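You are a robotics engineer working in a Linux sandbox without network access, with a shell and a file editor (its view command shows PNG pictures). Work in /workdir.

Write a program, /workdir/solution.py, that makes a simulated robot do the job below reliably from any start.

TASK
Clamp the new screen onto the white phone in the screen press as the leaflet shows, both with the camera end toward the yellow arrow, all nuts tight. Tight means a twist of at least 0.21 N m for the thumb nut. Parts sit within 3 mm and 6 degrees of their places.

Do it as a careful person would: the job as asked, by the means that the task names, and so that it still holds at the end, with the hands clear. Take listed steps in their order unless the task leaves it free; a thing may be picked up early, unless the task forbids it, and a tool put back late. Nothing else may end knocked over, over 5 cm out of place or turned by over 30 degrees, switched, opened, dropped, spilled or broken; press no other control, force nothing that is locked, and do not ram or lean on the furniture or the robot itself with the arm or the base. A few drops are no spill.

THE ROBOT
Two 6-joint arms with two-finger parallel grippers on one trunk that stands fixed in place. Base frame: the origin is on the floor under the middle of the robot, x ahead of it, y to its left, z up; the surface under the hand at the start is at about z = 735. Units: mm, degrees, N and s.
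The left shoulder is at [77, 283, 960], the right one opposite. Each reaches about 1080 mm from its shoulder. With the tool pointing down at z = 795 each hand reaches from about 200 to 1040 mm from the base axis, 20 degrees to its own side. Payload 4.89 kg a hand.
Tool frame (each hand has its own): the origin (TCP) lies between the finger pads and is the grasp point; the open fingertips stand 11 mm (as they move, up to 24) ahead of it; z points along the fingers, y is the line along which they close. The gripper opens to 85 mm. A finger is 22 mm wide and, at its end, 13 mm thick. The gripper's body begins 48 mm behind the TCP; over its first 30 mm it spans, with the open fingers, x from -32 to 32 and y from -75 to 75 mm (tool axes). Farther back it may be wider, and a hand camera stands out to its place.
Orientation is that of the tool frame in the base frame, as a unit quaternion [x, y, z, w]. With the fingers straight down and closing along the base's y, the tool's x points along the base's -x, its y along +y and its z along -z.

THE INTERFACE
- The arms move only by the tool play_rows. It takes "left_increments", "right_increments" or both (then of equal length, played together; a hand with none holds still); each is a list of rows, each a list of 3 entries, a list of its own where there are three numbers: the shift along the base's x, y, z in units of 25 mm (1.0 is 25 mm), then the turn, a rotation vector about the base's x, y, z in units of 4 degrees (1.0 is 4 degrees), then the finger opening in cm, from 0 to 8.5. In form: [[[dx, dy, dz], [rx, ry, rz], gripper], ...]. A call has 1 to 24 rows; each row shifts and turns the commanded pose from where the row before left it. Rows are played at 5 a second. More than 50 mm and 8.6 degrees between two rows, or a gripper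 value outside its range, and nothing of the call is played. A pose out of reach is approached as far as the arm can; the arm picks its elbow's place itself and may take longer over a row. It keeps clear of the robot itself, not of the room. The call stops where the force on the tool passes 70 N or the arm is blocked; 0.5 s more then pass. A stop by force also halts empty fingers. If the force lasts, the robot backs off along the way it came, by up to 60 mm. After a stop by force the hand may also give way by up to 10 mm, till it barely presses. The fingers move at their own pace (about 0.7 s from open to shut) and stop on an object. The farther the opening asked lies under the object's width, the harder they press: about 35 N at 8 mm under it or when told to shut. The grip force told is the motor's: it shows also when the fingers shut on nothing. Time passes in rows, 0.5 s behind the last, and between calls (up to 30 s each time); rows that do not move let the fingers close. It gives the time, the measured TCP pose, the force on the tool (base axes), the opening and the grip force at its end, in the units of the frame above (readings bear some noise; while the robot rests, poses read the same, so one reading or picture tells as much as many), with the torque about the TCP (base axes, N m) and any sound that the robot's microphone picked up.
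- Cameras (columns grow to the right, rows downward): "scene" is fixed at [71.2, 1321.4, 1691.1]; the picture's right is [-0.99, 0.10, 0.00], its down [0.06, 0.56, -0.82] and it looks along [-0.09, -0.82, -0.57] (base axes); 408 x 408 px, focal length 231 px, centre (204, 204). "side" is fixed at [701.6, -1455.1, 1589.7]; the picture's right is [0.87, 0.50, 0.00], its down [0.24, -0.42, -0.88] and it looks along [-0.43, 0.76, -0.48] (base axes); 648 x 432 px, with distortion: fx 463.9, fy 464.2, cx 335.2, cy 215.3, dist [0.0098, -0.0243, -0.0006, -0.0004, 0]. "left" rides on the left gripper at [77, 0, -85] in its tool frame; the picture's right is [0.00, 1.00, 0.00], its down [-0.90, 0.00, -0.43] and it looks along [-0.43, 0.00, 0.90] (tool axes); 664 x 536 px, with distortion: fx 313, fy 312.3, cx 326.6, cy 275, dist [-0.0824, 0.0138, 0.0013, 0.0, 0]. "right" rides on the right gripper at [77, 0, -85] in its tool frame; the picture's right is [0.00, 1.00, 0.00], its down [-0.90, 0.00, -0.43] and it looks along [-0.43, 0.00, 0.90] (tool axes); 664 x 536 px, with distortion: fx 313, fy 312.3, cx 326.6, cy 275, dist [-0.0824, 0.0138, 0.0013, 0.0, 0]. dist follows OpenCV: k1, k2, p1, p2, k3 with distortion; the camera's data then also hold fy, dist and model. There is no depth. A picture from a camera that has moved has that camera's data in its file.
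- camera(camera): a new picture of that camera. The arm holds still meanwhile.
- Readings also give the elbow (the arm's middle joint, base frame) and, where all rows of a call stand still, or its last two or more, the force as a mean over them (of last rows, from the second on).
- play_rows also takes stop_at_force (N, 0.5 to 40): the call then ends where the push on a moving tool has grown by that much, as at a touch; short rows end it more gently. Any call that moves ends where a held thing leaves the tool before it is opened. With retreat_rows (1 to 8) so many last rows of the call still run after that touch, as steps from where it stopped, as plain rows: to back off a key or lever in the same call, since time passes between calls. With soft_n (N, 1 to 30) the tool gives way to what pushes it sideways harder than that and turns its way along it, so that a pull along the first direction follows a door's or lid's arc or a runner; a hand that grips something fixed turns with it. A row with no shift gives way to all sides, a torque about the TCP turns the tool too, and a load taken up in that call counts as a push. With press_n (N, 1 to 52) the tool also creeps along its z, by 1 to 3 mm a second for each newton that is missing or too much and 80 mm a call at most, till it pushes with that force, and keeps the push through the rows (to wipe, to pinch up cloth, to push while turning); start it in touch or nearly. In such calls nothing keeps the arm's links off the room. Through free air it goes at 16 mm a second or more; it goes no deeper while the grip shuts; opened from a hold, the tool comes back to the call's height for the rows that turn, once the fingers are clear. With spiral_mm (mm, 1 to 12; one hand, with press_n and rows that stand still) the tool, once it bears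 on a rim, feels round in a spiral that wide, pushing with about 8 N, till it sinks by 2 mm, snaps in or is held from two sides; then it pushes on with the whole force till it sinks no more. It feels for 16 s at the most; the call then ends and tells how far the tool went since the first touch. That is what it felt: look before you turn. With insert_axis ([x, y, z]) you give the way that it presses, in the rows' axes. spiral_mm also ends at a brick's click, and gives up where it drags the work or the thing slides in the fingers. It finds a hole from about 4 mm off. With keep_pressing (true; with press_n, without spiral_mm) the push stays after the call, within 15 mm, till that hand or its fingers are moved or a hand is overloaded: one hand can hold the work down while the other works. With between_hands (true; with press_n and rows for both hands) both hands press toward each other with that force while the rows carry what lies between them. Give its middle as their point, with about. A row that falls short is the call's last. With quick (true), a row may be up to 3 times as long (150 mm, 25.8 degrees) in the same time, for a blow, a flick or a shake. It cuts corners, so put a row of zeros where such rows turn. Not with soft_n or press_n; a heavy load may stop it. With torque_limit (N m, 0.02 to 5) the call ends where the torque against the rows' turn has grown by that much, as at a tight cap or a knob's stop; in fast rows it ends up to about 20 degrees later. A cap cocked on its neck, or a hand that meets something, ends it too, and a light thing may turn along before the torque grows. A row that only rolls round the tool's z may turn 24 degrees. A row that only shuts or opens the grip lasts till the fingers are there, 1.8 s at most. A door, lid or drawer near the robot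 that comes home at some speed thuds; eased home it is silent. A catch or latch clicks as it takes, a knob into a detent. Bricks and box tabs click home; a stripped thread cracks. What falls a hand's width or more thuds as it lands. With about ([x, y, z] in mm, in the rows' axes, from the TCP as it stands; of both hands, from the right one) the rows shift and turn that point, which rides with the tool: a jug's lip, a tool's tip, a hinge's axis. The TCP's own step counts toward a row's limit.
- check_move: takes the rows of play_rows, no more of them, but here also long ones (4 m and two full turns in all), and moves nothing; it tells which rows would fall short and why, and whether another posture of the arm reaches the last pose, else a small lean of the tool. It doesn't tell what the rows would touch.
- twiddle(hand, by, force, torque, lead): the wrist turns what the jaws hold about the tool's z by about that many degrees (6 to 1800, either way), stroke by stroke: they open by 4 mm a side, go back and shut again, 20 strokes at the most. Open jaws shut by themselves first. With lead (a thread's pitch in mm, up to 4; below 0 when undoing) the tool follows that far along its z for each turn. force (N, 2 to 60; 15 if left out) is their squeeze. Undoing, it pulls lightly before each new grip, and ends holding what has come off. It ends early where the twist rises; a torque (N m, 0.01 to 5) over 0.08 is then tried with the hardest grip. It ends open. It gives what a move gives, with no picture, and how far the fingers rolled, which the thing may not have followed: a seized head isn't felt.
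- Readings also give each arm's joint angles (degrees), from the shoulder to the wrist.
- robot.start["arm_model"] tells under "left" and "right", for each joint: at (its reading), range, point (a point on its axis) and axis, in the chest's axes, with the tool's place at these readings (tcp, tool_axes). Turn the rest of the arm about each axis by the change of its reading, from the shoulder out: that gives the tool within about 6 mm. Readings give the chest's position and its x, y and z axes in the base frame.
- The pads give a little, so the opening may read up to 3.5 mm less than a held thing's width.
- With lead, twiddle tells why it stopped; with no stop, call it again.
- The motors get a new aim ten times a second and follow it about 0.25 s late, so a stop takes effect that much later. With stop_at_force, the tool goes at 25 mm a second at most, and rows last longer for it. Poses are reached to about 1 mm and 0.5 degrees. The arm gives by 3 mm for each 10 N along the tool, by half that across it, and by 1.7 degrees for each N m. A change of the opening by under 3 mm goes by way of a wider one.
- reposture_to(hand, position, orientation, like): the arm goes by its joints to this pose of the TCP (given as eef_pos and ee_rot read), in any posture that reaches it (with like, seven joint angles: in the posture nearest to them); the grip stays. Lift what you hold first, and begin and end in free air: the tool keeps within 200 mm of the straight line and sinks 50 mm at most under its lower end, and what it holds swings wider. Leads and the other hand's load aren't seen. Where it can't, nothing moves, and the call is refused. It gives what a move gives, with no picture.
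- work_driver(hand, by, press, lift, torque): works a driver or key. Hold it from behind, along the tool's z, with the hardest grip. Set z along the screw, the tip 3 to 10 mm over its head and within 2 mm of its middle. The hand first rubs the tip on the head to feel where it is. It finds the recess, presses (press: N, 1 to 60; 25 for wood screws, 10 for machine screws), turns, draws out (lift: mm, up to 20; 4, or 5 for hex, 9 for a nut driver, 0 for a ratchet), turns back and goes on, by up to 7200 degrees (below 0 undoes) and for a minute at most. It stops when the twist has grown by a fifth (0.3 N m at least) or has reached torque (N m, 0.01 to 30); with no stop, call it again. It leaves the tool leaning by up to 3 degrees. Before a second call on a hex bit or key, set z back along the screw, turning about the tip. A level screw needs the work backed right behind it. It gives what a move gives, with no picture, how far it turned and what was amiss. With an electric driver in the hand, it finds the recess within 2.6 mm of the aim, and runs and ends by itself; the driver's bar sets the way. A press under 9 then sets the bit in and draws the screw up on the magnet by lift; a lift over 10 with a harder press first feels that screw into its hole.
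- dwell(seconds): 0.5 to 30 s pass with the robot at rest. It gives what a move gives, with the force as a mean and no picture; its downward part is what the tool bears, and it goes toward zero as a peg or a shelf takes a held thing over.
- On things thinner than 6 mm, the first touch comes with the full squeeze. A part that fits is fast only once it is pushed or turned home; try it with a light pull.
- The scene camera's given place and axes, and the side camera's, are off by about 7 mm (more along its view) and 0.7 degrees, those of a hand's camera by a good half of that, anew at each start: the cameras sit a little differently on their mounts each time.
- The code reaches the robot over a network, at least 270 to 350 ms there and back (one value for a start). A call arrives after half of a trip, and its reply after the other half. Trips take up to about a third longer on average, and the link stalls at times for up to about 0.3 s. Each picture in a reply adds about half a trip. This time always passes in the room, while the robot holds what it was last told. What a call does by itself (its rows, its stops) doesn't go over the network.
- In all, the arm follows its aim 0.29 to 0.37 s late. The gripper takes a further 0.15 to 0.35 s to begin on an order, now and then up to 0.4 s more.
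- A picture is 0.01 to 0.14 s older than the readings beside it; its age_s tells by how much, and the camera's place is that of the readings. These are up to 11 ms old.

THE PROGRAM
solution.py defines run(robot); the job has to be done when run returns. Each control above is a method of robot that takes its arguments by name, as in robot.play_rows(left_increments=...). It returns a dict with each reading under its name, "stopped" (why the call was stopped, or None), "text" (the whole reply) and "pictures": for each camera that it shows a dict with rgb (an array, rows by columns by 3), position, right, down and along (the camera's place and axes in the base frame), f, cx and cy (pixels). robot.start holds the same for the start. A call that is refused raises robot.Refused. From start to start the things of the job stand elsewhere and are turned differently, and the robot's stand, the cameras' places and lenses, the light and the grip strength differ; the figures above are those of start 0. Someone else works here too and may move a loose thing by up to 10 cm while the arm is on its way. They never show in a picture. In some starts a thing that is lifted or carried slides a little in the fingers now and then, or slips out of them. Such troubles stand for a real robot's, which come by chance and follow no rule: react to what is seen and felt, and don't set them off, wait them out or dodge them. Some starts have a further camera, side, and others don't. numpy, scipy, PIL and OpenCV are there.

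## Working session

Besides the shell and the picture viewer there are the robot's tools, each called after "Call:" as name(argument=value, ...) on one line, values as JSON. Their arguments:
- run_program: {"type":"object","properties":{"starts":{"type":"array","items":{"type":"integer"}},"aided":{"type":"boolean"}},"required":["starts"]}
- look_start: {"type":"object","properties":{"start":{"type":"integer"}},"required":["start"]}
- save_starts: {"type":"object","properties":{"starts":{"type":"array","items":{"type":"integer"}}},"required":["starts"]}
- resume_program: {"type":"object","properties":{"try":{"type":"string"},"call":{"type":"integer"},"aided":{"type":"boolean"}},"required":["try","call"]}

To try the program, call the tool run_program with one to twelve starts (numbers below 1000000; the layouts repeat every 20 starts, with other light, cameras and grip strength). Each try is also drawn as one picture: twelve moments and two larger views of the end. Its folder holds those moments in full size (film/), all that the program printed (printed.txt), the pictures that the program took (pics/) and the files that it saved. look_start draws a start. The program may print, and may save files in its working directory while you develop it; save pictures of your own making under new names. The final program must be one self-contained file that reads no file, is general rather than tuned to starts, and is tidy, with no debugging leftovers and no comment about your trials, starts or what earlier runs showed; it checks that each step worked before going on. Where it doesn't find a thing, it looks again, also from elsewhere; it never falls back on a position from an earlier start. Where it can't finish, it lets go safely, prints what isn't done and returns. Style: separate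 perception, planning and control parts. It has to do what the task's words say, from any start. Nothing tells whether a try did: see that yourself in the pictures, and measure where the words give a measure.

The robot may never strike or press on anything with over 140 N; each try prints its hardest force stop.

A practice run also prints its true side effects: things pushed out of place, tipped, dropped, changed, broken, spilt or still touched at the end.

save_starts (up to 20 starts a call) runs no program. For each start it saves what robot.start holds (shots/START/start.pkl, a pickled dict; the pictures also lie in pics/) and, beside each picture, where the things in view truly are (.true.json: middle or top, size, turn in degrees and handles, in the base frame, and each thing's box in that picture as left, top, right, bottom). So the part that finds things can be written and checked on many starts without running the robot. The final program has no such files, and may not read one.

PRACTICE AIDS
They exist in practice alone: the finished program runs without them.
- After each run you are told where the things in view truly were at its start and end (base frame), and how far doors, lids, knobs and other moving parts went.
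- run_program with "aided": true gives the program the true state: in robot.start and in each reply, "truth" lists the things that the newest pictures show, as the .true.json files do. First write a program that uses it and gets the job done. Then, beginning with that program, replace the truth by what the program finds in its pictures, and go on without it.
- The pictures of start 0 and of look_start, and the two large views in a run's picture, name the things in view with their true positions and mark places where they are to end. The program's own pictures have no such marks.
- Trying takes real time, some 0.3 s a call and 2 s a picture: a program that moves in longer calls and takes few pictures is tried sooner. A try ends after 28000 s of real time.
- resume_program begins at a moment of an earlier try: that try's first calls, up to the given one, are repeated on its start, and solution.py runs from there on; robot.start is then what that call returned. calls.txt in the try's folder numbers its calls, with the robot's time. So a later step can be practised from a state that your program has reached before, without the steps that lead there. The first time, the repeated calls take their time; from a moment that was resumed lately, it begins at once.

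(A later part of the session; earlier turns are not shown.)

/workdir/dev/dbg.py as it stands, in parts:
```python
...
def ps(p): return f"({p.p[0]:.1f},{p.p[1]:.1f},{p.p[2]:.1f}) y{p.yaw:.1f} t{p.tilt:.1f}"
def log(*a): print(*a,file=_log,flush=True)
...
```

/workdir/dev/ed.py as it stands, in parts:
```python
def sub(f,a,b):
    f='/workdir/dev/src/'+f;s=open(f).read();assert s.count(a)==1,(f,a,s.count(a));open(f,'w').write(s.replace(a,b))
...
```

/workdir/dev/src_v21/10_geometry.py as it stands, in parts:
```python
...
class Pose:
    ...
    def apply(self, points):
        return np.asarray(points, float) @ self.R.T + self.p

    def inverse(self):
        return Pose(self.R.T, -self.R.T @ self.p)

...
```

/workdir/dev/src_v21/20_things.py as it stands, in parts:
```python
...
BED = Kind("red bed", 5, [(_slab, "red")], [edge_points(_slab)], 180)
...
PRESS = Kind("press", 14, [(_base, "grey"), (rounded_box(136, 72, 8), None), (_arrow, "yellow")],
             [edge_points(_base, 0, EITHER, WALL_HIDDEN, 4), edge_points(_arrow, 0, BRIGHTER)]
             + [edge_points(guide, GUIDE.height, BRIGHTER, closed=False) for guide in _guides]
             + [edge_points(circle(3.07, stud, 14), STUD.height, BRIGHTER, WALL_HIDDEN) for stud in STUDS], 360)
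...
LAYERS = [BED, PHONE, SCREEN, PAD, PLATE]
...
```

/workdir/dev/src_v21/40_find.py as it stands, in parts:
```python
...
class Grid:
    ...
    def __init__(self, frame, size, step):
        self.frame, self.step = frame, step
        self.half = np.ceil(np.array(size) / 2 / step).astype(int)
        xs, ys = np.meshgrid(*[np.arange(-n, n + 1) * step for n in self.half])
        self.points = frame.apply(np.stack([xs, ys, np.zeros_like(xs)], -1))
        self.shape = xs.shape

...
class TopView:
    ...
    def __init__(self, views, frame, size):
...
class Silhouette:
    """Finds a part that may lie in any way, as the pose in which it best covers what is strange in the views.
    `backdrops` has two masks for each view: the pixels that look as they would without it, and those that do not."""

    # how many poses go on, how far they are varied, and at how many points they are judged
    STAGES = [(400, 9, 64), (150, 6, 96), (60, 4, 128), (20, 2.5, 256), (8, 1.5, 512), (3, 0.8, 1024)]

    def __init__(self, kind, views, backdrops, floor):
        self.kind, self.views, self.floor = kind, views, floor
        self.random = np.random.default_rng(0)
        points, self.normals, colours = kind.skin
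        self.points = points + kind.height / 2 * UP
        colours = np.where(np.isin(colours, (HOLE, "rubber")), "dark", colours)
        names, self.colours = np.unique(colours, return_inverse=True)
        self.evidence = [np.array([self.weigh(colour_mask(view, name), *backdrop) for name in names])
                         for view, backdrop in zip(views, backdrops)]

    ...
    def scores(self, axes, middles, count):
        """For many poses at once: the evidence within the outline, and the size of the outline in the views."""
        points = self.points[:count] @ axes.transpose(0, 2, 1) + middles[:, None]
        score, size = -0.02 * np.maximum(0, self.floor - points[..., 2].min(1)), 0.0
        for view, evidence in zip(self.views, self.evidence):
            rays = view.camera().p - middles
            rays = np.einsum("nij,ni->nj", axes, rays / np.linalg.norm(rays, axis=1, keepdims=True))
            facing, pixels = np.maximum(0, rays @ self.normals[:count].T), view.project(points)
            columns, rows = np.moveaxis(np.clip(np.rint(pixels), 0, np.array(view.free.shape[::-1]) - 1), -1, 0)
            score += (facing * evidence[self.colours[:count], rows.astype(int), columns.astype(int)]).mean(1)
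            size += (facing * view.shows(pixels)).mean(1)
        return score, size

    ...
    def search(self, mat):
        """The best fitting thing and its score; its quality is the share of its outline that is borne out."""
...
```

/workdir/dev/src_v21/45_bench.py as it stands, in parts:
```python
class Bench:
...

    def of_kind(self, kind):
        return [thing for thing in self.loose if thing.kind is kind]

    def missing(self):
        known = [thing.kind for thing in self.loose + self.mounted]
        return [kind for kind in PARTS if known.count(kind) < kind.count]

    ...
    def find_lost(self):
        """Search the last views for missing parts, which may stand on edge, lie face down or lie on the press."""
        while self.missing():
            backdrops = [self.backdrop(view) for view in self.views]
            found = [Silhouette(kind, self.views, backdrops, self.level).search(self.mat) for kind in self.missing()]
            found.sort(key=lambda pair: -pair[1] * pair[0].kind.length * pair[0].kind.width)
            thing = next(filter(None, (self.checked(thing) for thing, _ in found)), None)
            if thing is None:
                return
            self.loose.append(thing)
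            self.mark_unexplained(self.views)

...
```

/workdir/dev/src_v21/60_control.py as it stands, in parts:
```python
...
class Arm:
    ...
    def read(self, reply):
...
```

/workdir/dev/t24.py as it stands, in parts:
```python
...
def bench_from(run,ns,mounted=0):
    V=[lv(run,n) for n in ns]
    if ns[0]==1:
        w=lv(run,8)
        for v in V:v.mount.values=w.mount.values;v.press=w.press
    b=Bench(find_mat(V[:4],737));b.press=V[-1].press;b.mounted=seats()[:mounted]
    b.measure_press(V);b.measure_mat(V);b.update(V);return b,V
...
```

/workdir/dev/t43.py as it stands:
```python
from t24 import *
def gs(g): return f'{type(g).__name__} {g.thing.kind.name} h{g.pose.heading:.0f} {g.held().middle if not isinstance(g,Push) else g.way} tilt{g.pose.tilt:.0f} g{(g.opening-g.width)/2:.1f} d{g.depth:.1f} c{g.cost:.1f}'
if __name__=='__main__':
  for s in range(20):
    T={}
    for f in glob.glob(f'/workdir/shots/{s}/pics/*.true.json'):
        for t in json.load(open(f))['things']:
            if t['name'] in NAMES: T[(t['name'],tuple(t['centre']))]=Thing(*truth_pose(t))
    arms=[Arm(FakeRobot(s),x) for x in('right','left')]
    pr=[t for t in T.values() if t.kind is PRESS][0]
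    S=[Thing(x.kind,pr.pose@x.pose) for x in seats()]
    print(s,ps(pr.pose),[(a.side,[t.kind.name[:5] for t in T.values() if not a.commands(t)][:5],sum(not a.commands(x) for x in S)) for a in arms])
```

```bash
cd /workdir/dev; cat dbg.py; cat show.py; cat t24.py; cat resume.py; grep -n "SETBACK\|GAVE\|HARD" ../runs/029_start161/log.txt
```

```text
import pickle,time,traceback,re
np.set_printoptions(precision=2,suppress=True,linewidth=170)
_log=open('log.txt','w');_n=[0];_calls=[0];_J=[None]
def ps(p): return f"({p.p[0]:.1f},{p.p[1]:.1f},{p.p[2]:.1f}) y{p.yaw:.1f} t{p.tilt:.1f}"
def log(*a): print(*a,file=_log,flush=True)
def _extra(a): return [l for l in a.reply['text'].split('\n') if not l.startswith(('left','right','chest','clock','stopped','stops so'))] or ''
def st(a,tag): log(f"  [{tag}] #{_calls[0]} t={a.reply['clock']} {ps(a.pose)} F{a.force} w={a.opening} g={a.reply[a.side+'_gripper_force']}", (a.reply['stopped'] or '')[:60 if 'changed by' in (a.reply['stopped'] or '') else 300], _extra(a))
class _R:
    def __init__(s,r): s._r=r;s.start=r.start;s.Refused=r.Refused
    def __getattr__(s,k):
        f=getattr(s._r,k)
        def g(**kw):
            _calls[0]+=1;o=f(**kw)
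            if k=='camera':
                _n[0]+=1;a=_J[0].arm;b=_J[0].bench
                pickle.dump({**a.reply,**o,'mount':a.mount.values,'press':(b.press.R,b.press.p) if b and b.press else None,'held':(a.held.kind.name,a.held.pose.R,a.held.pose.p) if a.held else None},open(f'v{_n[0]:03d}.pkl','wb'))
            if k!='check_move' and k!='camera' and any('sound' in x or 'hear' in x for x in o): log('    SOUND',_calls[0],[(x,o[x]) for x in o if 'sound' in x or 'hear' in x])
            if k!='check_move' and ('passed its limit' in (o.get('stopped') or '') or 'hardest press' in o.get('text','')): log('    HARD',_calls[0],k,o['text'][-330:].replace('\n',' | '))
            if k=='check_move' and any('fall short' in x for x in o): log('    check_move:',o['text'][:110].replace('\n',' '))
            return o
        return g
def _wrap(cls,name,after=None,before=None):
    f=getattr(cls,name)
    def g(s,*a,**k):
        if before: before(s,*a,**k)
        r=f(s,*a,**k)
        if after: after(s,r,*a,**k)
        return r
    setattr(cls,name,g)
def _things(b): return '; '.join(f'{t.kind.name[:6]} {ps(t.pose)} q{t.quality:.2f}' for t in b.loose)
_wrap(Job,'__init__',lambda s,r,*a:_J.__setitem__(0,s))
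_wrap(Job,'persist',before=lambda s,step,seat:log(f'== {step.__name__} {seat.kind.name} #{_calls[0]} t={s.arm.reply["clock"]}'))
_wrap(Job,'take_stock',before=lambda s,seat:st(s.arm,'TAKE STOCK'))
_wrap(Scout,'survey',lambda s,r,*a:log(f'  survey {s.arm.side} pic{_n[0]} press {ps(s.bench.press)} mount {s.arm.mount.values-s.arm.mount.nominal} unexpl {int(s.bench.unexplained.sum()*2.25)}\n     ',_things(s.bench)))
_wrap(Scout,'check_seat',lambda s,r,seat:log(f'  seat pic{_n[0]} q{r.quality:.2f} {ps(s.bench.placed(seat).pose.inverse()@r.pose)}'))
_wrap(Handler,'hover',lambda s,r,g:log(f'  hover pic{_n[0]+1} {g.thing.kind.name} {ps(g.thing.pose)} h{g.pose.heading:.0f} tilt{g.pose.tilt:.0f} {type(g).__name__} c{g.cost:.1f}'))
_wrap(Handler,'reach_down',lambda s,r,g:st(s.arm,f'down dz={(g.pose.inverse()@s.arm.pose).p}'),lambda s,g:log(f'  {type(g).__name__} {g.thing.kind.name} {ps(g.thing.pose)} q{g.thing.quality:.2f} h{g.pose.heading:.0f} {g.held().pose.p if isinstance(g,Grasp) else g.way} tilt{g.pose.tilt:.0f} open{g.opening:.0f} depth{g.depth:.1f} cost{g.cost:.1f}'))
_wrap(Handler,'pick',lambda s,r,g:st(s.arm,'picked'))
_wrap(Handler,'set_aside',lambda s,r,o,**k:log('  set aside',ps(s.bench.loose[-1].pose)))
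_h=[None]
_wrap(Handler,'aim_at',lambda s,r,seat:log(f'  aim pic{_n[0]} held {s.arm.held.pose.p} d{(_h[0].inverse()@s.arm.held.pose).p}{turn_vector((_h[0].inverse()@s.arm.held.pose).R)} q{_q[-2:]} dpress {s.bench.press.p-_h[1].p}'),lambda s,seat:_h.__setitem__(slice(None),[s.arm.held.pose,s.bench.press]))
_wrap(Handler,'push_home',lambda s,r,g,e:st(s.arm,f'pushed {s.arm.pose.p-g.p}'))
_wrap(Arm,'feel',lambda s,r,g,f,**k:r and st(s,f'  touch{f} left {s.pose.p[2]-g.p[2]:.1f}'))
_wrap(Arm,'feel_for_hole',lambda s,r:st(s,'spiral'))
_wrap(Arm,'twiddle',lambda s,r,by,k:st(s,f'twiddle {by:.0f} {k} T{s.reply[s.side+"_torque"]}'))
_wrap(Arm,'settle',lambda s,r,g,*a:(_calls[0]-_c0[0]>3 or np.linalg.norm(s.pose.p-g.p)>1) and log(f'    settle n={_calls[0]-_c0[0]} {s.pose.p-g.p}'),lambda s,g,*a:_c0.__setitem__(0,_calls[0]));_c0=[0]
_wrap(Arm,'trim',before=lambda s:s.aim.gap_to(s.pose)[0]>3.5 and log(f'    off #{_calls[0]} {s.pose.p-s.aim.p} F{s.force}'))
_wrap(Handler,'shove',lambda s,r,g:st(s.arm,'shoved'))
_wrap(Handler,'catches_on_guides',lambda s,r,h:st(s.arm,f'guides pic{_n[0]} caught={r} q{_q[-2:]} {turn_vector(s.arm.load().pose.R.T@_L[0].pose.R)}'));_L=[None]
_wrap(Handler,'measure_load',lambda s,r,v:_L.__setitem__(0,r))
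_wrap(Bench,'checked',lambda s,r,t:log(f'  silhouette {t.kind.name} {ps(s.press.inverse()@t.pose)} down={t.is_face_down} q{t.quality:.2f} ->',r and f'{ps(r.pose)} down={r.is_face_down} q{r.quality:.2f}'))
_wrap(Job,'tighten',lambda s,r,seat:log(f'  GAVE {r:.2f}'))
_wrap(Job,'employ',lambda s,r,a,i:log('ARM',a.side))
_wrap(Scout,'glance',lambda s,r:log(f'    glance pic{_n[0]} n={len(s.bench.loose)}'))
_q=[];_fp=fit_pose
def fit_pose(*a,**k):
    r=_fp(*a,**k);_q.append(round(float(r.quality),2));del _q[:-4];return r
_si=Setback.__init__
def _sinit(s,m): _si(s,m);log(f'!! SETBACK #{_calls[0]} pic{_n[0]} q{_q}',m)
Setback.__init__=_sinit
_run=run
def run(robot):
    try:_run(_R(robot))
    except Exception: log(traceback.format_exc());raise
    log('END',_calls[0],_n[0],_J[0].arm.reply['clock'])
from devlib import *
KINDS={k.name:k for k in PARTS}
def lv(run,n):
    m={};v=loadv(f'/workdir/runs/{run}/v{n:03d}.pkl',m);v.mount.values=v.o['mount'];v.press=Pose(*v.o['press']) if v.o.get('press') else None
    h=v.o.get('held');v.held=Thing(KINDS[h[0]],v.tool@Pose(h[1],h[2])) if h else None
    return v
if __name__=='__main__':
    ims=[]
    for a in sys.argv[1:]:
        r,ns=a.split(':');r=glob.glob(f'/workdir/runs/{r.replace("_","_start")}')[0].split('/')[-1]
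        for n in ns.split(','):
            im=draw(lv(r,int(n)),mask=False);cv2.putText(im,f'{r} {n}',(5,525),0,.7,(0,255,255),2);ims.append(im)
    im=grid(ims,min(3,len(ims)));k=min(1,1400/im.shape[1]);cv2.imwrite('/tmp/a.png',cv2.resize(im,None,fx=k,fy=k,interpolation=cv2.INTER_AREA))
from show import *
class FakeRobot:
    def __init__(s,n): s.start=pickle.load(open(f'/workdir/shots/{n%20}/start.pkl','rb'))
    def check_move(s,**k): return {}
def bench_from(run,ns,mounted=0):
    V=[lv(run,n) for n in ns]
    if ns[0]==1:
        w=lv(run,8)
        for v in V:v.mount.values=w.mount.values;v.press=w.press
    b=Bench(find_mat(V[:4],737));b.press=V[-1].press;b.mounted=seats()[:mounted]
    b.measure_press(V);b.measure_mat(V);b.update(V);return b,V
def things(b):
    for t in b.loose: print('  ',t.kind.name,ps(t.pose),f'q{t.quality:.2f}')
def gs(g): return f'{g.thing.kind.name} h{g.pose.heading:.0f} o{g.held().pose.p[0]:.0f} tilt{g.pose.tilt:.0f} r{g.held().pose.tilt:.0f} g{(g.opening-g.thing.kind.width)/2:.1f} d{g.depth:.1f} c{g.cost:.1f}'
if __name__=='__main__':
    b,V=bench_from('012_start111',range(16,23),2)
    v=lv('012_start111',23);b.update([v]);things(b)
    for t in b.loose:
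        if t.kind in (PAD,SCREEN):
            print(t.kind.name,[c.kind.name for c in b.covers(t)])
            for g in sorted(grasps_of(t,b),key=lambda g:g.cost)[:6]:print(gs(g))
    print([t.kind.name for t in obstacles_to(SCREEN,b)])

_MODEL={'left': {'at': [8.4, 8.91, 0.0, 93.32, 102.25, 89.98, 8.43], 'range': [[-170.0, 170.0], [-95.0, 112.0], [0.0, 0.0], [2.0, 164.0], [-66.0, 273.0], [-170.0, 170.0], [-175.0, 175.0]], 'point': [[60.0, 420.0, 0.0], [39.8, 283.5, 0.0], [39.8, 283.5, 0.0], [124.1, 403.5, 419.9], [503.1, 347.5, 336.8], [484.6, 221.9, 336.8], [583.5, 207.2, 236.8]], 'axis': [[0.0, 0.0, -1.0], [0.1461, 0.9893, 0.0], [0.0, 0.0, 0.0], [0.1461, 0.9893, 0.0], [-0.1461, -0.9893, 0.0], [0.9893, -0.1461, 0.0003], [-0.0002, 0.0003, 1.0]], 'slides': [False, False, False, False, False, False, False], 'tcp': [583.6, 207.2, 94.8], 'tool_axes': [[-1.0, -0.0006, -0.0002], [-0.0006, 1.0, -0.0003], [0.0002, -0.0003, -1.0]]}, 'right': {'at': [-3.97, 6.69, 0.0, 104.1, 110.8, 90.01, -3.99], 'range': [[-170.0, 170.0], [-95.0, 112.0], [0.0, 0.0], [2.0, 164.0], [-66.0, 273.0], [-170.0, 170.0], [-175.0, 175.0]], 'point': [[60.0, -420.0, 0.0], [69.6, -282.3, 0.0], [69.6, -282.3, 0.0], [109.9, -416.4, 422.1], [475.5, -441.8, 282.9], [484.3, -315.1, 282.9], [584.0, -322.1, 182.9]], 'axis': [[0.0, 0.0, 1.0], [0.0692, 0.9976, 0.0], [0.0, 0.0, 0.0], [0.0692, 0.9976, 0.0], [-0.0692, -0.9976, 0.0], [-0.9976, 0.0692, -0.0001], [0.0001, -0.0001, -1.0]], 'slides': [False, False, False, False, False, False, False], 'tcp': [584.1, -322.1, 40.9], 'tool_axes': [[-1.0, -0.0004, -0.0001], [-0.0004, 1.0, -0.0001], [0.0001, -0.0001, -1.0]]}}
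_run2=run
def run(robot):
    s=robot.start
    if 'scene' not in s.get('pictures',{}) or 'arm_model' not in s:
        s=dict(s);s.update(robot.dwell(seconds=0.5));s['pictures']={}
        for c in ('scene','left','right'): s['pictures'].update(robot.camera(camera=c)['pictures'])
        s.setdefault('arm_model',_MODEL)
        class W:
            start=s;Refused=robot.Refused
            def __getattr__(self,k): return getattr(robot,k)
        return _run2(W())
    _run2(robot)
46:!! SETBACK #112 pic20 q[1.0, 0.96, 1.0, 0.98] the fingers did not get down beside the red bed
201:!! SETBACK #454 pic76 q[0.92, 1.0, 1.0, 1.0] the thumb nut slipped out of the fingers
262:!! SETBACK #614 pic108 q[0.33, 0.33, 0.46, 0.33] it is not to be found within reach
270:!! SETBACK #656 pic122 q[0.16, 0.48, 0.3, 0.35] it is not to be found within reach
278:!! SETBACK #698 pic136 q[0.48, 0.61, 0.4, 0.35] it is not to be found within reach
286:!! SETBACK #740 pic150 q[0.41, 0.33, 0.29, 0.44] it is not to be found within reach
294:!! SETBACK #782 pic164 q[0.3, 0.37, 0.17, 0.27] it is not to be found within reach
303:!! SETBACK #828 pic179 q[0.27, 0.75, 0.38, 0.38] it is not to be found within reach
332:!! SETBACK #896 pic194 q[0.34, 0.56, 0.44, 0.45] it is not to be found within reach
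361:!! SETBACK #962 pic209 q[0.4, 0.25, 0.25, 0.35] it is not to be found within reach
362:!! SETBACK #962 pic209 q[0.4, 0.25, 0.25, 0.35] no success with the thumb nut in 8 attempts
```

```bash
cd /workdir/dev; sed -n 196,270p ../runs/029_start161/log.txt | cut -c1-260; python show.py 029_161:81,82,83,98,99,100
```

```text
  hover pic76 thumb nut (402.1,-267.4,750.9) y0.3 t0.6 h36 tilt0 Grasp c0.9
    glance pic76 n=4
  Grasp thumb nut (402.0,-267.3,750.9) y0.3 t0.6 q1.00 h36 [ 0.    0.   11.25] tilt0 open38 depth12.7 cost0.9
  [down dz=[-0.67 -0.64  0.78]] #450 t=1230.6 (402.9,-267.4,761.4) y-143.9 t0.1 F[-0.3 -0.4  0.1] w=38.3 g=0.0  ['head pan, tilt: [-11.3, 56.6]']
  [picked] #452 t=1235.0 (401.5,-267.3,771.6) y-143.9 t0.2 F[ 0.1  0.  -1.3] w=25.6 g=42.3  ['head pan, tilt: [-11.3, 56.6]']
!! SETBACK #454 pic76 q[0.92, 1.0, 1.0, 1.0] the thumb nut slipped out of the fingers
  [TAKE STOCK] #454 t=1238.9 (454.8,-65.6,847.7) y-144.0 t0.5 F[-0.6 -0.7  0.4] w=19.8 g=0.2 stopped in row 10 (right hand): the held thing left the tool; the commanded pose is now the measured one ['head pan, tilt: [-11.3, 56.6]']
  silhouette thumb nut (16.1,-30.4,41.1) y125.6 t37.2 down=False q0.63 -> (435.6,-140.4,792.1) y125.7 t37.2 down=False q0.60
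  survey right pic83 press (419.5,-110.1,750.9) y0.1 t0.0 mount [ 1.02  0.56  2.74 -0.08  0.34 -0.11] unexpl 0
      thumb  (351.5,-294.1,750.9) y-9.2 t1.0 q1.00; thumb  (623.2,-324.2,751.0) y-14.3 t1.1 q1.00; thumb  (417.3,-355.0,750.4) y-0.9 t9.5 q0.98; thumb  (435.6,-140.4,792.1) y125.7 t37.2 q0.60
  hover pic84 thumb nut (435.6,-140.4,792.1) y125.7 t37.2 h97 tilt15 Push c5.2
    glance pic84 n=4
  Push thumb nut (435.6,-140.4,792.1) y125.7 t37.2 q0.60 h97 [-27.78  -3.47  -0.  ] tilt15 open0 depth7.0 cost5.2
  [down dz=[ 0.04 -0.32  0.2 ]] #485 t=1299.7 (464.1,-135.4,818.4) y-82.7 t15.3 F[-0.2 -0.6  0.1] w=0.1 g=33.6  ['head pan, tilt: [-11.3, 56.6]']
  [shoved] #489 t=1308.3 (438.9,-138.6,863.2) y-83.0 t15.3 F[ 0.4 -0.3 -0.9] w=85.3 g=0.1  ['head pan, tilt: [-11.3, 56.6]']
  silhouette thumb nut (13.7,-33.2,13.8) y-158.1 t84.6 down=False q0.28 -> None
  survey right pic91 press (419.4,-110.2,750.9) y0.2 t0.0 mount [ 1.02  0.56  2.74 -0.08  0.34 -0.11] unexpl 0
      thumb  (351.5,-294.2,750.9) y-9.3 t1.0 q1.00; thumb  (623.3,-324.2,750.9) y-14.4 t1.1 q0.99; thumb  (417.4,-355.3,750.3) y-0.8 t9.5 q0.98
  hover pic92 thumb nut (351.5,-294.2,750.9) y-9.3 t1.0 h27 tilt0 Grasp c0.9
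    glance pic92 n=3
  Grasp thumb nut (351.3,-294.6,750.9) y-9.3 t1.0 q1.00 h27 [ 0.    0.   11.25] tilt0 open38 depth12.7 cost0.9
  [down dz=[-0.45 -0.88  0.67]] #520 t=1371.2 (352.1,-295.2,761.5) y-153.3 t0.3 F[-0.5 -0.8  0.1] w=38.0 g=0.0  ['head pan, tilt: [-11.3, 56.6]']
  [picked] #522 t=1375.1 (351.7,-294.3,771.9) y-153.3 t0.3 F[ 0.1  0.5 -0.7] w=27.9 g=39.0  ['head pan, tilt: [-11.3, 56.6]']
  aim pic93 held [ 0.16  0.16 10.59] d[ 0.1   0.27 -0.01][0.12 0.31 0.35] q[1.0, 0.88] dpress [-0.61  0.74  0.  ]
    settle n=6 [ 0.21 -0.39 -0.47]
  [  touch10 left 8.9] #532 t=1390.7 (455.0,-63.9,830.0) y-144.3 t0.3 F[-1.  -0.4 -0.3] w=27.1 g=38.0 stopped in row 7 (right hand): the force on the tool changed ['head pan, tilt: [-11.3, 56.6]']
  [pushed [ 0.11 -0.49  6.43]] #532 t=1390.7 (455.0,-63.9,830.0) y-144.3 t0.3 F[-1.  -0.4 -0.3] w=27.1 g=38.0 stopped in row 7 (right hand): the force on the tool changed ['head pan, tilt: [-11.3, 56.6]']
  [twiddle 1541 0.08 T[0.0, 0.01, -0.01]] #533 t=1459.8 (455.2,-63.7,827.3) y56.7 t0.2 F[ 0.   0.3 -0.1] w=40.8 g=0.1  ['head pan, tilt: [-11.3, 56.6]', 'fingers rolled: 1060.0', 'strokes: 7']
  [twiddle 481 0.08 T[-0.01, 0.02, -0.01]] #534 t=1500.8 (455.1,-63.6,827.0) y116.1 t0.5 F[-0.4 -0.7  0.6] w=41.1 g=0.1  ['head pan, tilt: [-11.3, 56.6]', 'fingers rolled: 481.0', 'strokes: 4']
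  seat pic94 q0.97 (0.3,0.1,-0.0) y11.7 t0.2
== fit_nut thumb nut #536 t=1502.9
  hover pic95 thumb nut (623.3,-324.2,750.9) y-14.4 t1.1 h22 tilt0 Grasp c0.9
    glance pic95 n=2
  Grasp thumb nut (623.3,-324.2,750.9) y-14.7 t1.1 q1.00 h21 [ 0.    0.   11.25] tilt0 open38 depth12.7 cost0.9
  [down dz=[ 0.29 -0.53  0.87]] #545 t=1522.4 (623.2,-324.8,761.3) y-158.8 t0.1 F[ 0.1 -0.8 -0.1] w=37.8 g=0.0  ['head pan, tilt: [-11.3, 56.6]']
  [picked] #547 t=1526.3 (622.3,-323.7,772.7) y-158.3 t0.1 F[-0.5  0.3 -0.5] w=27.9 g=40.7  ['head pan, tilt: [-11.3, 56.6]']
  aim pic96 held [-0.    0.32 10.4 ] d[-0.43  0.08  0.08][ 0.15 -0.25 -0.31] q[0.98, 1.0] dpress [ 0.21  0.64 -0.  ]
  [  touch10 left 15.7] #553 t=1536.2 (384.9,-156.1,836.5) y-142.8 t0.3 F[ 0.4 -0.4  0.8] w=27.9 g=40.2 stopped in row 4 (right hand): the force on the tool changed ['head pan, tilt: [-11.3, 56.6]']
  [pushed [ 0.24  0.08 13.17]] #553 t=1536.2 (384.9,-156.1,836.5) y-142.8 t0.3 F[ 0.4 -0.4  0.8] w=27.9 g=40.2 stopped in row 4 (right hand): the force on the tool changed ['head pan, tilt: [-11.3, 56.6]']
  aim pic97 held [ 0.    0.27 10.29] d[ 0.02 -0.04  0.11][ 0.01 -0.54 -0.44] q[1.0, 1.0] dpress [-0.14 -0.34  0.  ]
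    settle n=6 [ 0.2  -0.51 -0.29]
  [  touch10 left 15.7] #564 t=1552.0 (384.8,-156.9,836.5) y-142.6 t0.4 F[ 1.4 -0.7  1.2] w=27.9 g=40.2 stopped in row 4 (right hand): the force on the tool changed ['head pan, tilt: [-11.3, 56.6]']
  [pushed [ 0.4  -0.51 13.21]] #564 t=1552.0 (384.8,-156.9,836.5) y-142.6 t0.4 F[ 1.4 -0.7  1.2] w=27.9 g=40.2 stopped in row 4 (right hand): the force on the tool changed ['head pan, tilt: [-11.3, 56.6]']
  [spiral] #565 t=1557.7 (382.8,-156.8,829.6) y-142.6 t0.2 F[-0.2 -1.5  0.5] w=27.9 g=40.1 stopped in row 4 (right hand): it sank and bears again, or is held from two sides; the commanded pose is now the measured one ['the right tool went since the first touch
  [  touch10 left 8.8] #566 t=1559.3 (382.8,-156.8,829.6) y-142.5 t0.3 F[0.4 0.  1.3] w=27.9 g=40.5 stopped in row 4 (right hand): the force on the tool changed ['head pan, tilt: [-11.3, 56.6]']
  [pushed [-1.6  -0.41  6.31]] #566 t=1559.3 (382.8,-156.8,829.6) y-142.5 t0.3 F[0.4 0.  1.3] w=27.9 g=40.5 stopped in row 4 (right hand): the force on the tool changed ['head pan, tilt: [-11.3, 56.6]']
  [twiddle 1541 0.08 T[-0.03, -0.01, -0.02]] #567 t=1628.3 (383.3,-156.3,827.2) y48.3 t0.1 F[ 0.  -0.6  0. ] w=41.5 g=0.1  ['head pan, tilt: [-11.3, 56.6]', 'fingers rolled: 1070.0', 'strokes: 7']
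  [twiddle 471 0.08 T[0.02, 0.02, -0.01]] #568 t=1669.6 (383.3,-155.8,826.7) y118.0 t0.8 F[-0.5  0.4  0.4] w=41.5 g=0.1  ['head pan, tilt: [-11.3, 56.6]', 'fingers rolled: 471.0', 'strokes: 4']
  seat pic98 q1.00 (-0.1,-0.1,0.1) y5.7 t0.1
== fit_nut thumb nut #570 t=1671.7
  hover pic99 thumb nut (417.0,-355.2,750.3) y-0.9 t9.5 h-1 tilt9 Grasp c2.3
    glance pic99 n=1
  Grasp thumb nut (417.3,-354.9,750.4) y-0.9 t9.5 q1.00 h-1 [ 0.    0.   13.11] tilt9 open38 depth10.8 cost2.3
  [down dz=[-0.21  0.56 -0.31]] #579 t=1689.7 (417.7,-356.6,763.7) y178.8 t9.3 F[-0.5  0.9 -0.7] w=38.8 g=0.0  ['head pan, tilt: [-11.3, 56.6]']
  [picked] #581 t=1693.6 (417.5,-356.7,773.1) y178.8 t9.3 F[ 1.1 -0.3  0.5] w=27.5 g=37.1  ['head pan, tilt: [-11.3, 56.6]']
  aim pic100 held [ 0.39  0.11 13.61] d[-0.29  0.11 -0.09][ 0.33 -0.58  0.3 ] q[1.0, 0.95] dpress [-0.65 -0.43  0.  ]
    settle n=4 [-0.16  0.   -0.01]
  [  touch10 left 8.7] #589 t=1706.4 (455.1,-156.4,832.8) y-144.5 t0.3 F[ 0.  -0.4  0. ] w=27.5 g=37.3 stopped in row 7 (right hand): the force on the tool changed ['head pan, tilt: [-11.3, 56.6]']
  [pushed [-0.26 -0.2   6.19]] #589 t=1706.4 (455.1,-156.4,832.8) y-144.5 t0.3 F[ 0.  -0.4  0. ] w=27.5 g=37.3 stopped in row 7 (right hand): the force on the tool changed ['head pan, tilt: [-11.3, 56.6]']
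  [twiddle 1541 0.08 T[0.02, -0.02, -0.01]] #590 t=1774.0 (455.0,-156.2,828.5) y46.9 t0.8 F[-0.1 -1.  -0.3] w=41.2 g=0.0  ['head pan, tilt: [-11.3, 56.6]', 'fingers rolled: 1070.0', 'strokes: 7']
  [twiddle 471 0.08 T[0.02, 0.01, 0.03]] #591 t=1815.0 (455.1,-156.7,827.7) y116.5 t1.2 F[ 0.2 -1.2  0.2] w=40.7 g=0.0  ['head pan, tilt: [-11.3, 56.6]', 'fingers rolled: 471.0', 'strokes: 4']
  seat pic101 q1.00 (0.1,0.0,0.3) y-13.8 t0.1
== fit_nut thumb nut #593 t=1817.1
  silhouette thumb nut (12.7,-32.6,14.6) y17.2 t87.1 down=True q0.26 -> None
  survey right pic108 press (419.1,-110.4,750.9) y-0.0 t0.0 mount [ 1.02  0.56  2.74 -0.08  0.34 -0.11] unexpl 0
      
!! SETBACK #614 pic108 q[0.33, 0.33, 0.46, 0.33] it is not to be found within reach
  [TAKE STOCK] #614 t=1851.3 (411.9,-144.9,906.1) y-100.2 t20.1 F[ 0.  -0.4 -0.5] w=85.5 g=0.0  ['head pan, tilt: [-11.3, 56.6]']
  silhouette thumb nut (14.6,-33.1,14.5) y173.8 t81.3 down=False q0.29 -> None
  survey right pic115 press (419.1,-110.4,750.9) y-0.0 t0.0 mount [ 1.02  0.56  2.74 -0.08  0.34 -0.11] unexpl 0
      
  silhouette thumb nut (15.0,-32.9,14.2) y-178.8 t82.1 down=False q0.29 -> None
  survey right pic122 press (419.1,-110.5,750.9) y-0.0 t0.0 mount [ 1.02  0.56  2.74 -0.08  0.34 -0.11] unexpl 0
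      
!! SETBACK #656 pic122 q[0.16, 0.48, 0.3, 0.35] it is not to be found within reach
```

View /tmp/a.png

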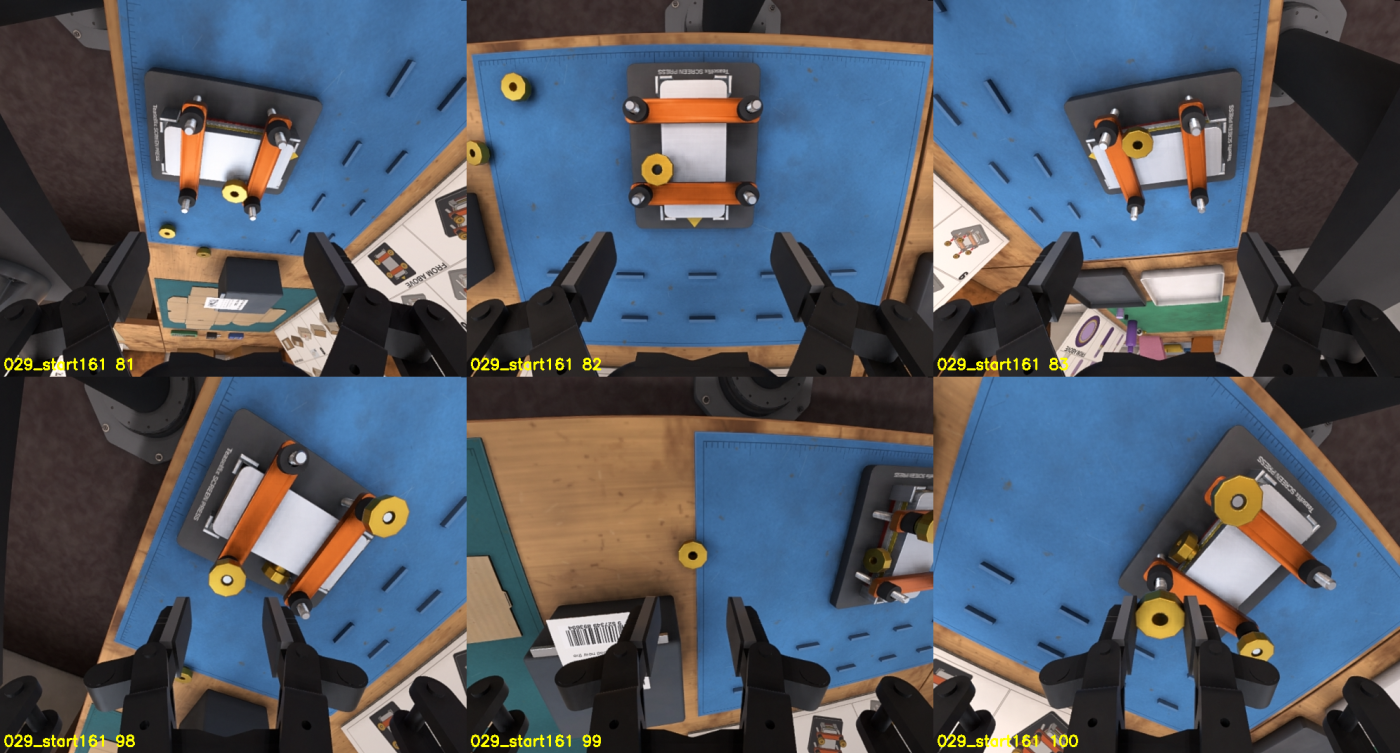

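```bash
cd /workdir/dev; cat exp5.py; echo ------; cat exp6.py; echo -----; cat devlib.py; echo ----; cat t48.py | head -30
```

```text
def _flip(job,kind):
    b,arm=job.bench,job.arm
    t=clearest(b.of_kind(kind));b.loose.remove(t);t=Thing(kind,t.turned_over().pose,.75);b.loose.append(t)
    plan,_=cheapest([(0,p,None) for p in grasps_of(t,b,True) if can_be_tipped(p.held())],arm)
    job.hand.hover(plan);job.hand.pick(plan);job.hand.set_aside(t.pose);st(arm,'tipped')
    p=b.loose.pop().middle*[1,1,0]+[0,0,740]
    job.scout.look_from([[viewpoint(p,h,0,230) for h in(0,40,-40)]]);log('BACK',kind.name,'pic',_n[0])
    job.scout.survey()
def _jobrun(job):
    park(job.idle);job.scout.survey()
    for kind in (PHONE,SCREEN):
        try:_flip(job,kind)
        except Setback: job.get_clear();job.scout.survey()
Job.run=_jobrun
------

def _flip(job,t):
    b,arm=job.bench,job.arm
    b.loose.remove(t);t=Thing(NUT,t.turned_over().pose,.75);b.loose.append(t)
    plan,_=cheapest([(0,p,None) for p in grasps_of(t,b,True) if can_be_tipped(p.held())],arm)
    if plan is None: return log('NO PRETEND PLAN')
    job.hand.hover(plan);job.hand.pick(plan);job.hand.set_aside(t.pose);st(arm,'tipped')
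    t=b.loose[-1];p=t.middle*[1,1,0]+[0,0,750]
    job.scout.look_from([[viewpoint(p,h,0,230) for h in(0,40,-40)]]);log('PRETEND',ps(t.pose),'pic',_n[0],_truth(p))
    T=_near(p)
    if T and 60<T['tilt']<120:
        t=Thing(NUT,Pose(turn([0,0,np.degrees(np.arctan2(t.pose.R[1,2],t.pose.R[0,2]))])@turn([0,90,0]),T['centre']).advanced(7),.6);b.loose[-1]=t
        plan,_=cheapest([(0,q,None) for q in topplings_of(t,b)],arm);job.hand.hover(plan);job.hand.shove(plan)
    job.scout.survey();log('AFTER PRETEND',_truth(p))
_seen=[]
def _look(s):
    reply=s.robot.camera(camera=s.side);_seen.append(reply.get('truth',[]))
    return s.view_of(reply['pictures'][s.side])
Arm.look=_look
def _near(p,k=1): return min([t for T in _seen[-k:] for t in T if t['name']=='thumb nut'],key=lambda t:np.linalg.norm(np.subtract(t['centre'],p)),default=None)
def _truth(p):
    t=_near(p,7 if len(_seen)>7 and _J[0].arm.opening>80 else 1);return t and (t['centre'],t['tilt'],t['foot_top_z'])
_sv=Scout.survey
def _survey(s):
    _sv(s);log('   TRUTH nuts',sorted({(tuple(t['centre']),t['tilt']) for T in _seen[-7:] for t in T if t['name']=='thumb nut' and t['tilt']>10}),'| down',[(t.middle.round().tolist(),round(t.pose.tilt),bool(t.is_face_down)) for t in s.bench.of_kind(NUT) if t.is_overturned])
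Scout.survey=_survey
def _jobrun(job):
    park(job.idle)
    for seat in job.seats[:11]: job.persist(job.fit_part,seat)
    for k in range(3):
        job.scout.survey()
        try:_flip(job,[t for t in job.bench.of_kind(NUT) if not t.is_overturned][0])
        except Setback: job.get_clear()
    for seat in job.seats[11:]: job.persist(job.fit_nut,seat)
    job.tighten_nuts()
Job.run=_jobrun
-----
import glob,pickle,json,sys,time
for _f in sorted(glob.glob('/workdir/dev/src/[1-9]*.py')): exec(compile(open(_f).read(),_f,'exec'))
np.set_printoptions(precision=2,suppress=True,linewidth=170)
def loadv(f,mounts):
    o=pickle.load(open(f,'rb'));h=list(o['pictures'])[0];p=o['pictures'][h]
    tool=Pose(Rotation.from_quat(o[h+'_ee_rot']).as_matrix(),o[h+'_eef_pos'])
    if h not in mounts: mounts[h]=Mount(p,tool)
    v=View(p,tool,o[h+'_grip_width'],mounts[h]);v.o=o;v.name=f.split('/')[-1];return v
def ps(p): return f"({p.p[0]:.1f},{p.p[1]:.1f},{p.p[2]:.1f}) yaw {p.yaw:.1f} tilt {p.tilt:.1f}"
def draw(v,items=(),k=1,crop=None,mask=True):
    im=np.clip(v.image[:,:,::-1],0,255).astype(np.uint8).copy()
    im=cv2.resize(im,None,fx=k,fy=k,interpolation=cv2.INTER_CUBIC)
    if mask:
        cs,_=cv2.findContours(cv2.resize(v.free.astype(np.uint8),None,fx=k,fy=k,interpolation=cv2.INTER_NEAREST),cv2.RETR_LIST,cv2.CHAIN_APPROX_NONE);cv2.drawContours(im,cs,-1,(255,0,255),1)
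    for kind,pose in items:
        for a in v.project(pose.apply(kind.edges[:,:3])): cv2.circle(im,tuple(np.round((a+.5)*k-.5).astype(int)),1,(0,255,0),-1)
    if crop: im=im[int(crop[1]*k):int(crop[3]*k),int(crop[0]*k):int(crop[2]*k)]
    return im
def grid(L,n):
    L=list(L)
    while len(L)%n:L.append(np.zeros_like(L[0]))
    return np.vstack([np.hstack(L[i:i+n]) for i in range(0,len(L),n)])
NAMES={'screen press base':PRESS,'red rubber bed':BED,'white phone body':PHONE,'new screen':SCREEN,'yellow rubber pad':PAD,'pressure plate':PLATE,'cross bar':BAR,'rubber buffer':BUFFER,'thumb nut':NUT}
def truth_pose(t):
    k=NAMES[t['name']];c=t['centre']
    return k,Pose.level(c[0],c[1],751 if k is PRESS else c[2]+k.height/2,t['yaw']+90)
def loadrun(d,cal=True):
    m={};V=[loadv(f,m) for f in sorted(glob.glob(d+'/v*.pkl'))];T=[]
    for v in V:
        for t in v.o['truth']:
            if t['name'] in NAMES and not any(u['name']==t['name'] and np.linalg.norm(np.subtract(u['centre'],t['centre']))<5 for u in T):T.append(t)
    T=[truth_pose(t) for t in T];press=[p for k,p in T if k is PRESS][0]
    if cal:press=fit_pose(PRESS,press,V[4:7],(20,20,10,.01,.01,10),(14,10)+WIDE,mount=V[0].mount).pose
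    return V,T,press
RUNS=sorted(glob.glob('/workdir/runs/00[89]_*'))
----
from t43 import *
from lost import have
def plan(b,arm,seat):
    t0=time.time();g,s=next_move(b.placed(seat),arm,b,[])
    if g is None: return print('   no plan',[len(ways_to_shift(t,b)) for t in b.of_kind(seat.kind)])
    print('  ->',gs(g),bool(s),f'{time.time()-t0:.1f}s')
    if not s and not isinstance(g,Push):
        held=g.held();b.loose.remove(g.thing);T=Terrain(b);n=[]
        for spot in free_spots(held.kind,g.thing.pose,T):
            P=poses_to_let_go(held,g.width,spot,T);n.append([f'{p.tilt:.0f}/{p.p[2]-b.level:.0f}/{int(arm.reaches(p))}' for p in P])
        print('     lean',round(lean_to_lay_flat(held)),can_be_tipped(held),n);b.loose.append(g.thing)
if __name__=='__main__':
  for run,lo,hi,m in ('017_start5',95,124,0),('017_start7',120,130,3),('017_start11',101,119,5),('017_start9',77,81,5),('018_start129',20,26,2),('016_start126',13,19,1),('016_start114',22,28,3):
    ns=[n for n in have(run,lo,hi) if lv(run,n).o[list(lv(run,n).o['pictures'])[0]+'_grip_width']>80][:8]
    b,V=bench_from(run,ns,m);seat=seats()[m];side=list(V[0].o['pictures'])[0]
    b.find_lost();print(run,[k.name for k in b.missing()],[(ps(b.press.inverse()@t.pose),round(t.quality,2),t.is_face_down) for t in b.of_kind(seat.kind)])
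    arm=Arm(FakeRobot(int(run.split('start')[1])),side);arm.aim=arm.aim.at_height(860);plan(b,arm,seat)
  b,V=bench_from('018_start123',range(1,8));arm=Arm(FakeRobot(3),'left')
  for k in 1,2,4:
    t=b.of_kind(seats()[k].kind)[0];b.loose.remove(t);b.loose.append(Thing(t.kind,t.turned_over().pose,.75));print(t.kind.name);plan(b,arm,seats()[k])
```

```bash
cd /workdir/runs; grep -h "silhouette" 02[0-9]_*/log.txt | grep -E "thumb|buffer" | awk '{ $1=""; print }' | sed -E 's/ +/ /g' | awk '{k=$0; sub(/.* q0\./,"",k)} {print}' | grep -c . ; for f in 02[0-9]_*/log.txt; do grep "silhouette" $f | grep -E "thumb|buffer" | grep -E " t(3[5-9]|[4-9][0-9])\.[0-9] down=(True|False) q" | cut -c13-140 | sed "s#^#${f%/log.txt} #" | head -8; done | cut -c1-130 | head -90
```

```text
51
022_start15  buffer (-80.8,-3.8,1.4) y-114.4 t77.8 down=False q0.25 -> None
022_start15  buffer (8.4,82.1,-4.6) y-178.2 t89.8 down=True q0.44 -> (335.7,70.2,746.2) y-178.2 t89.8 down=False q0.60
022_start15  buffer (8.4,81.9,-4.8) y177.2 t89.8 down=True q0.56 -> (334.9,70.0,746.0) y177.2 t89.8 down=False q0.60
023_start138  thumb nut (-177.0,-179.7,-1.9) y-177.3 t70.5 down=True q0.00 -> None
023_start138  thumb nut (52.0,25.8,10.8) y-124.4 t88.4 down=True q0.01 -> None
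023_start138  thumb nut (46.8,7.7,0.0) y-88.5 t81.4 down=True q0.05 -> None
025_start13  thumb nut (66.2,-122.7,2.3) y120.7 t45.0 down=False q0.47 -> None
025_start13  thumb nut (86.4,-66.1,-0.0) y-70.4 t88.0 down=False q0.58 -> (474.2,-109.8,750.6) y-71.9 t88.0 down=False q0.60
025_start16  thumb nut (59.6,-103.3,0.5) y-151.9 t87.7 down=False q0.57 -> (437.3,-134.4,751.0) y-147.4 t87.7 down=False q0.60
025_start16  thumb nut (40.1,-139.9,1.0) y91.1 t85.8 down=False q0.58 -> (420.1,-172.9,751.6) y95.4 t85.8 down=False q0.60
025_start2  thumb nut (-11.6,-85.8,0.1) y-140.9 t87.0 down=True q0.62 -> (307.3,-109.4,751.3) y-139.2 t87.0 down=True q0.60
026_start2  thumb nut (32.6,-173.1,2.3) y10.8 t50.1 down=False q0.49 -> (354.3,-195.2,753.3) y12.6 t50.1 down=False q0.60
026_start2  thumb nut (167.9,78.7,0.1) y19.1 t89.3 down=True q0.64 -> (481.8,60.6,751.0) y20.9 t89.3 down=True q0.60
026_start2  thumb nut (58.3,-182.7,2.3) y176.6 t45.8 down=False q0.62 -> (380.2,-204.1,753.2) y178.4 t45.8 down=False q0.60
026_start2  thumb nut (168.0,78.8,0.1) y16.7 t89.1 down=True q0.64 -> (481.8,60.9,750.9) y18.5 t89.1 down=True q0.60
027_start158  thumb nut (127.6,240.6,43.4) y-150.4 t40.8 down=True q0.00 -> None
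027_start158  thumb nut (43.6,-26.0,11.4) y52.4 t61.9 down=True q0.00 -> None
027_start158  thumb nut (-39.6,17.3,20.5) y16.6 t58.5 down=True q0.00 -> None
027_start158  thumb nut (36.0,5.5,18.2) y-108.5 t77.3 down=True q0.00 -> None
027_start158  thumb nut (43.7,24.2,18.3) y101.1 t88.2 down=False q0.01 -> None
027_start158  thumb nut (34.4,5.8,18.8) y-113.3 t75.9 down=True q0.00 -> None
027_start158  thumb nut (-36.5,-16.3,29.0) y139.5 t43.8 down=False q0.00 -> None
027_start158  thumb nut (39.8,5.8,19.8) y38.4 t82.2 down=True q0.00 -> None
029_start161  thumb nut (16.1,-30.4,41.1) y125.6 t37.2 down=False q0.63 -> (435.6,-140.4,792.1) y125.7 t37.2 down=False q0.60
029_start161  thumb nut (13.7,-33.2,13.8) y-158.1 t84.6 down=False q0.28 -> None
029_start161  thumb nut (12.7,-32.6,14.6) y17.2 t87.1 down=True q0.26 -> None
029_start161  thumb nut (14.6,-33.1,14.5) y173.8 t81.3 down=False q0.29 -> None
029_start161  thumb nut (15.0,-32.9,14.2) y-178.8 t82.1 down=False q0.29 -> None
029_start161  thumb nut (15.1,-33.1,14.4) y-141.0 t80.3 down=False q0.27 -> None
029_start161  thumb nut (15.1,-32.5,15.5) y179.8 t76.5 down=False q0.29 -> None
029_start161  thumb nut (13.5,-32.8,14.0) y-161.8 t82.2 down=False q0.28 -> None
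```

```bash
cd /workdir/dev; cat ed.py; cat t43.py | head -20; cat lost.py | head -20; python - <<'E'
from ed import *
sub('40_find.py','''    `backdrops` has two masks for each view: the pixels that look as they would without it, and those that do not."""''','''    `backdrops` has two masks for each view: the pixels that look as they would without it, and those that do not.
    `ground` gives the height of the solid ground under any points."""''')
sub('40_find.py','''    def __init__(self, kind, views, backdrops, floor):
        self.kind, self.views, self.floor = kind, views, floor''','''    def __init__(self, kind, views, backdrops, ground):
        self.kind, self.views, self.ground = kind, views, ground''')
sub('40_find.py','''        score, size = -0.02 * np.maximum(0, self.floor - points[..., 2].min(1)), 0.0
''','''        sunk = np.clip(self.ground(points) - points[..., 2], 0, 10)
        score, size = -0.01 * sunk.max(1) - 0.1 * sunk.mean(1), 0.0
''')
sub('45_bench.py','''            found = [Silhouette(kind, self.views, backdrops, self.level).search(self.mat) for kind in self.missing()]''','''            found = [Silhouette(kind, self.views, backdrops, self.ground).search(self.mat) for kind in self.missing()]''')
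sub('45_bench.py','''    def of_kind(self, kind):''','''    def ground(self, points):
        """The height of the mat, the press's base or the layers in it under the points."""
        layers = sum(seat.kind.height for seat in self.mounted if seat.kind in LAYERS)
        x, y, _ = np.moveaxis(abs(self.press.inverse().apply(points)), -1, 0)
        on_base, on_stack = ((x < kind.length / 2 - 1) & (y < kind.width / 2 - 1) for kind in (PRESS, BED))
        return self.level + PRESS.height * on_base + layers * on_stack

    def of_kind(self, kind):''')
E
cat > t70.py <<'E'
from t24 import *
import re
def cases(run):
    L=open(f'/workdir/runs/{run}/log.txt').read().split('\n');m=-1;sil=[];out=[]
    for l in L:
        if l.startswith('== fit'): m+=1
        if 'silhouette' in l: sil.append(l.strip())
        g=re.match(r'  survey \w+ pic(\d+)',l)
        if g:
            if sil: out.append((int(g[1]),max(m,0),sil))
            sil=[]
    return out
def check(run,n,m):
    b,V=bench_from(run,list(range(n-6,n+1)),m)
    ck=b.checked
    def c(t):
        r=ck(t);print('     now',t.kind.name,ps(b.press.inverse()@t.pose),t.is_face_down,f'q{t.quality:.2f} ->',r and (ps(r.pose),r.is_face_down,round(r.quality,2)));return r
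    b.checked=c;b.find_lost();return b
if __name__=='__main__':
    for run in sys.argv[1:]:
        for n,m,sil in cases(run)[:3]:
            print(run,n,m);[print('     was',s[11:]) for s in sil]
            try: check(run,n,m)
            except FileNotFoundError: print('   gone')
E
grep -l silhouette ../runs/02[2-9]_*/log.txt | cut -d/ -f3 | tr '\n' ' '
```

```text
def sub(f,a,b):
    f='/workdir/dev/src/'+f;s=open(f).read();assert s.count(a)==1,(f,a,s.count(a));open(f,'w').write(s.replace(a,b))
def cut(f,a,z,b=''):
    f='/workdir/dev/src/'+f;s=open(f).read();assert s.count(a)==1,(f,a,s.count(a));i=s.index(a);j=s.index(z,i+1) if z else len(s);open(f,'w').write(s[:i]+b+s[j:])
from t24 import *
def gs(g): return f'{type(g).__name__} {g.thing.kind.name} h{g.pose.heading:.0f} {g.held().middle if not isinstance(g,Push) else g.way} tilt{g.pose.tilt:.0f} g{(g.opening-g.width)/2:.1f} d{g.depth:.1f} c{g.cost:.1f}'
if __name__=='__main__':
  for s in range(20):
    T={}
    for f in glob.glob(f'/workdir/shots/{s}/pics/*.true.json'):
        for t in json.load(open(f))['things']:
            if t['name'] in NAMES: T[(t['name'],tuple(t['centre']))]=Thing(*truth_pose(t))
    arms=[Arm(FakeRobot(s),x) for x in('right','left')]
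    pr=[t for t in T.values() if t.kind is PRESS][0]
    S=[Thing(x.kind,pr.pose@x.pose) for x in seats()]
    print(s,ps(pr.pose),[(a.side,[t.kind.name[:5] for t in T.values() if not a.commands(t)][:5],sum(not a.commands(x) for x in S)) for a in arms])
from t24 import *
from devlib import _slab,_board,_battery,_glass,_bar,_arrow
import os
def covered(view,bodies,margin=0):
    m=np.zeros_like(view.free)
    for body in bodies:
        between=(body[:,None]+body[None]).reshape(-1,3)/2
        cv2.fillConvexPoly(m,cv2.convexHull(view.project(between).round().astype(np.int32)),1)
    return cv2.dilate(m,np.ones((2*margin+1,)*2,np.uint8))>0
PAINT={BED:[(_slab,'red')],PHONE:[(_slab,"pale"),(_board,"green"),(_battery,"grey")],SCREEN:[(_slab,"pale"),(_glass,"dark")],PAD:[(_slab,'yellow')],PLATE:[(_slab,'pale')],BAR:[(_bar,'orange')]}
def evidence(b,view,colours):
    has=lambda c:colour_mask(view,c)
    onmat=covered(view,[MAT.body(b.mat,-3)[:4]])
    usual=np.where(onmat,has('blue'),has('wood')|has('blue'));sure=onmat.copy()
    r=covered(view,[PRESS.body(b.press,1)]);usual=usual|(r&has('dark')&~has('pale'))
    st=b.stack();layers=[t for t in st if t.kind in LAYERS]
    sure&=~covered(view,[t.body(1) for t in layers],1)
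    for t in layers[-1:]:
        for o,c in PAINT[t.kind]:
            r=covered(view,[t.pose.apply(lifted(o,0))]);usual=np.where(r,has(c),usual);sure|=r
022_start1 022_start15 022_start4 022_start8 023_start132 023_start134 023_start136 023_start138 023_start141 023_start142 023_start143 023_start159 025_start13 025_start16 025_start2 025_start7 026_start2 026_start7 027_start144 027_start145 027_start147 027_start148 027_start150 027_start152 027_start154 027_start156 027_start157 027_start158 029_start161 029_start162 029_start164 029_start165 029_start166 029_start170 029_start171 029_start179 
```

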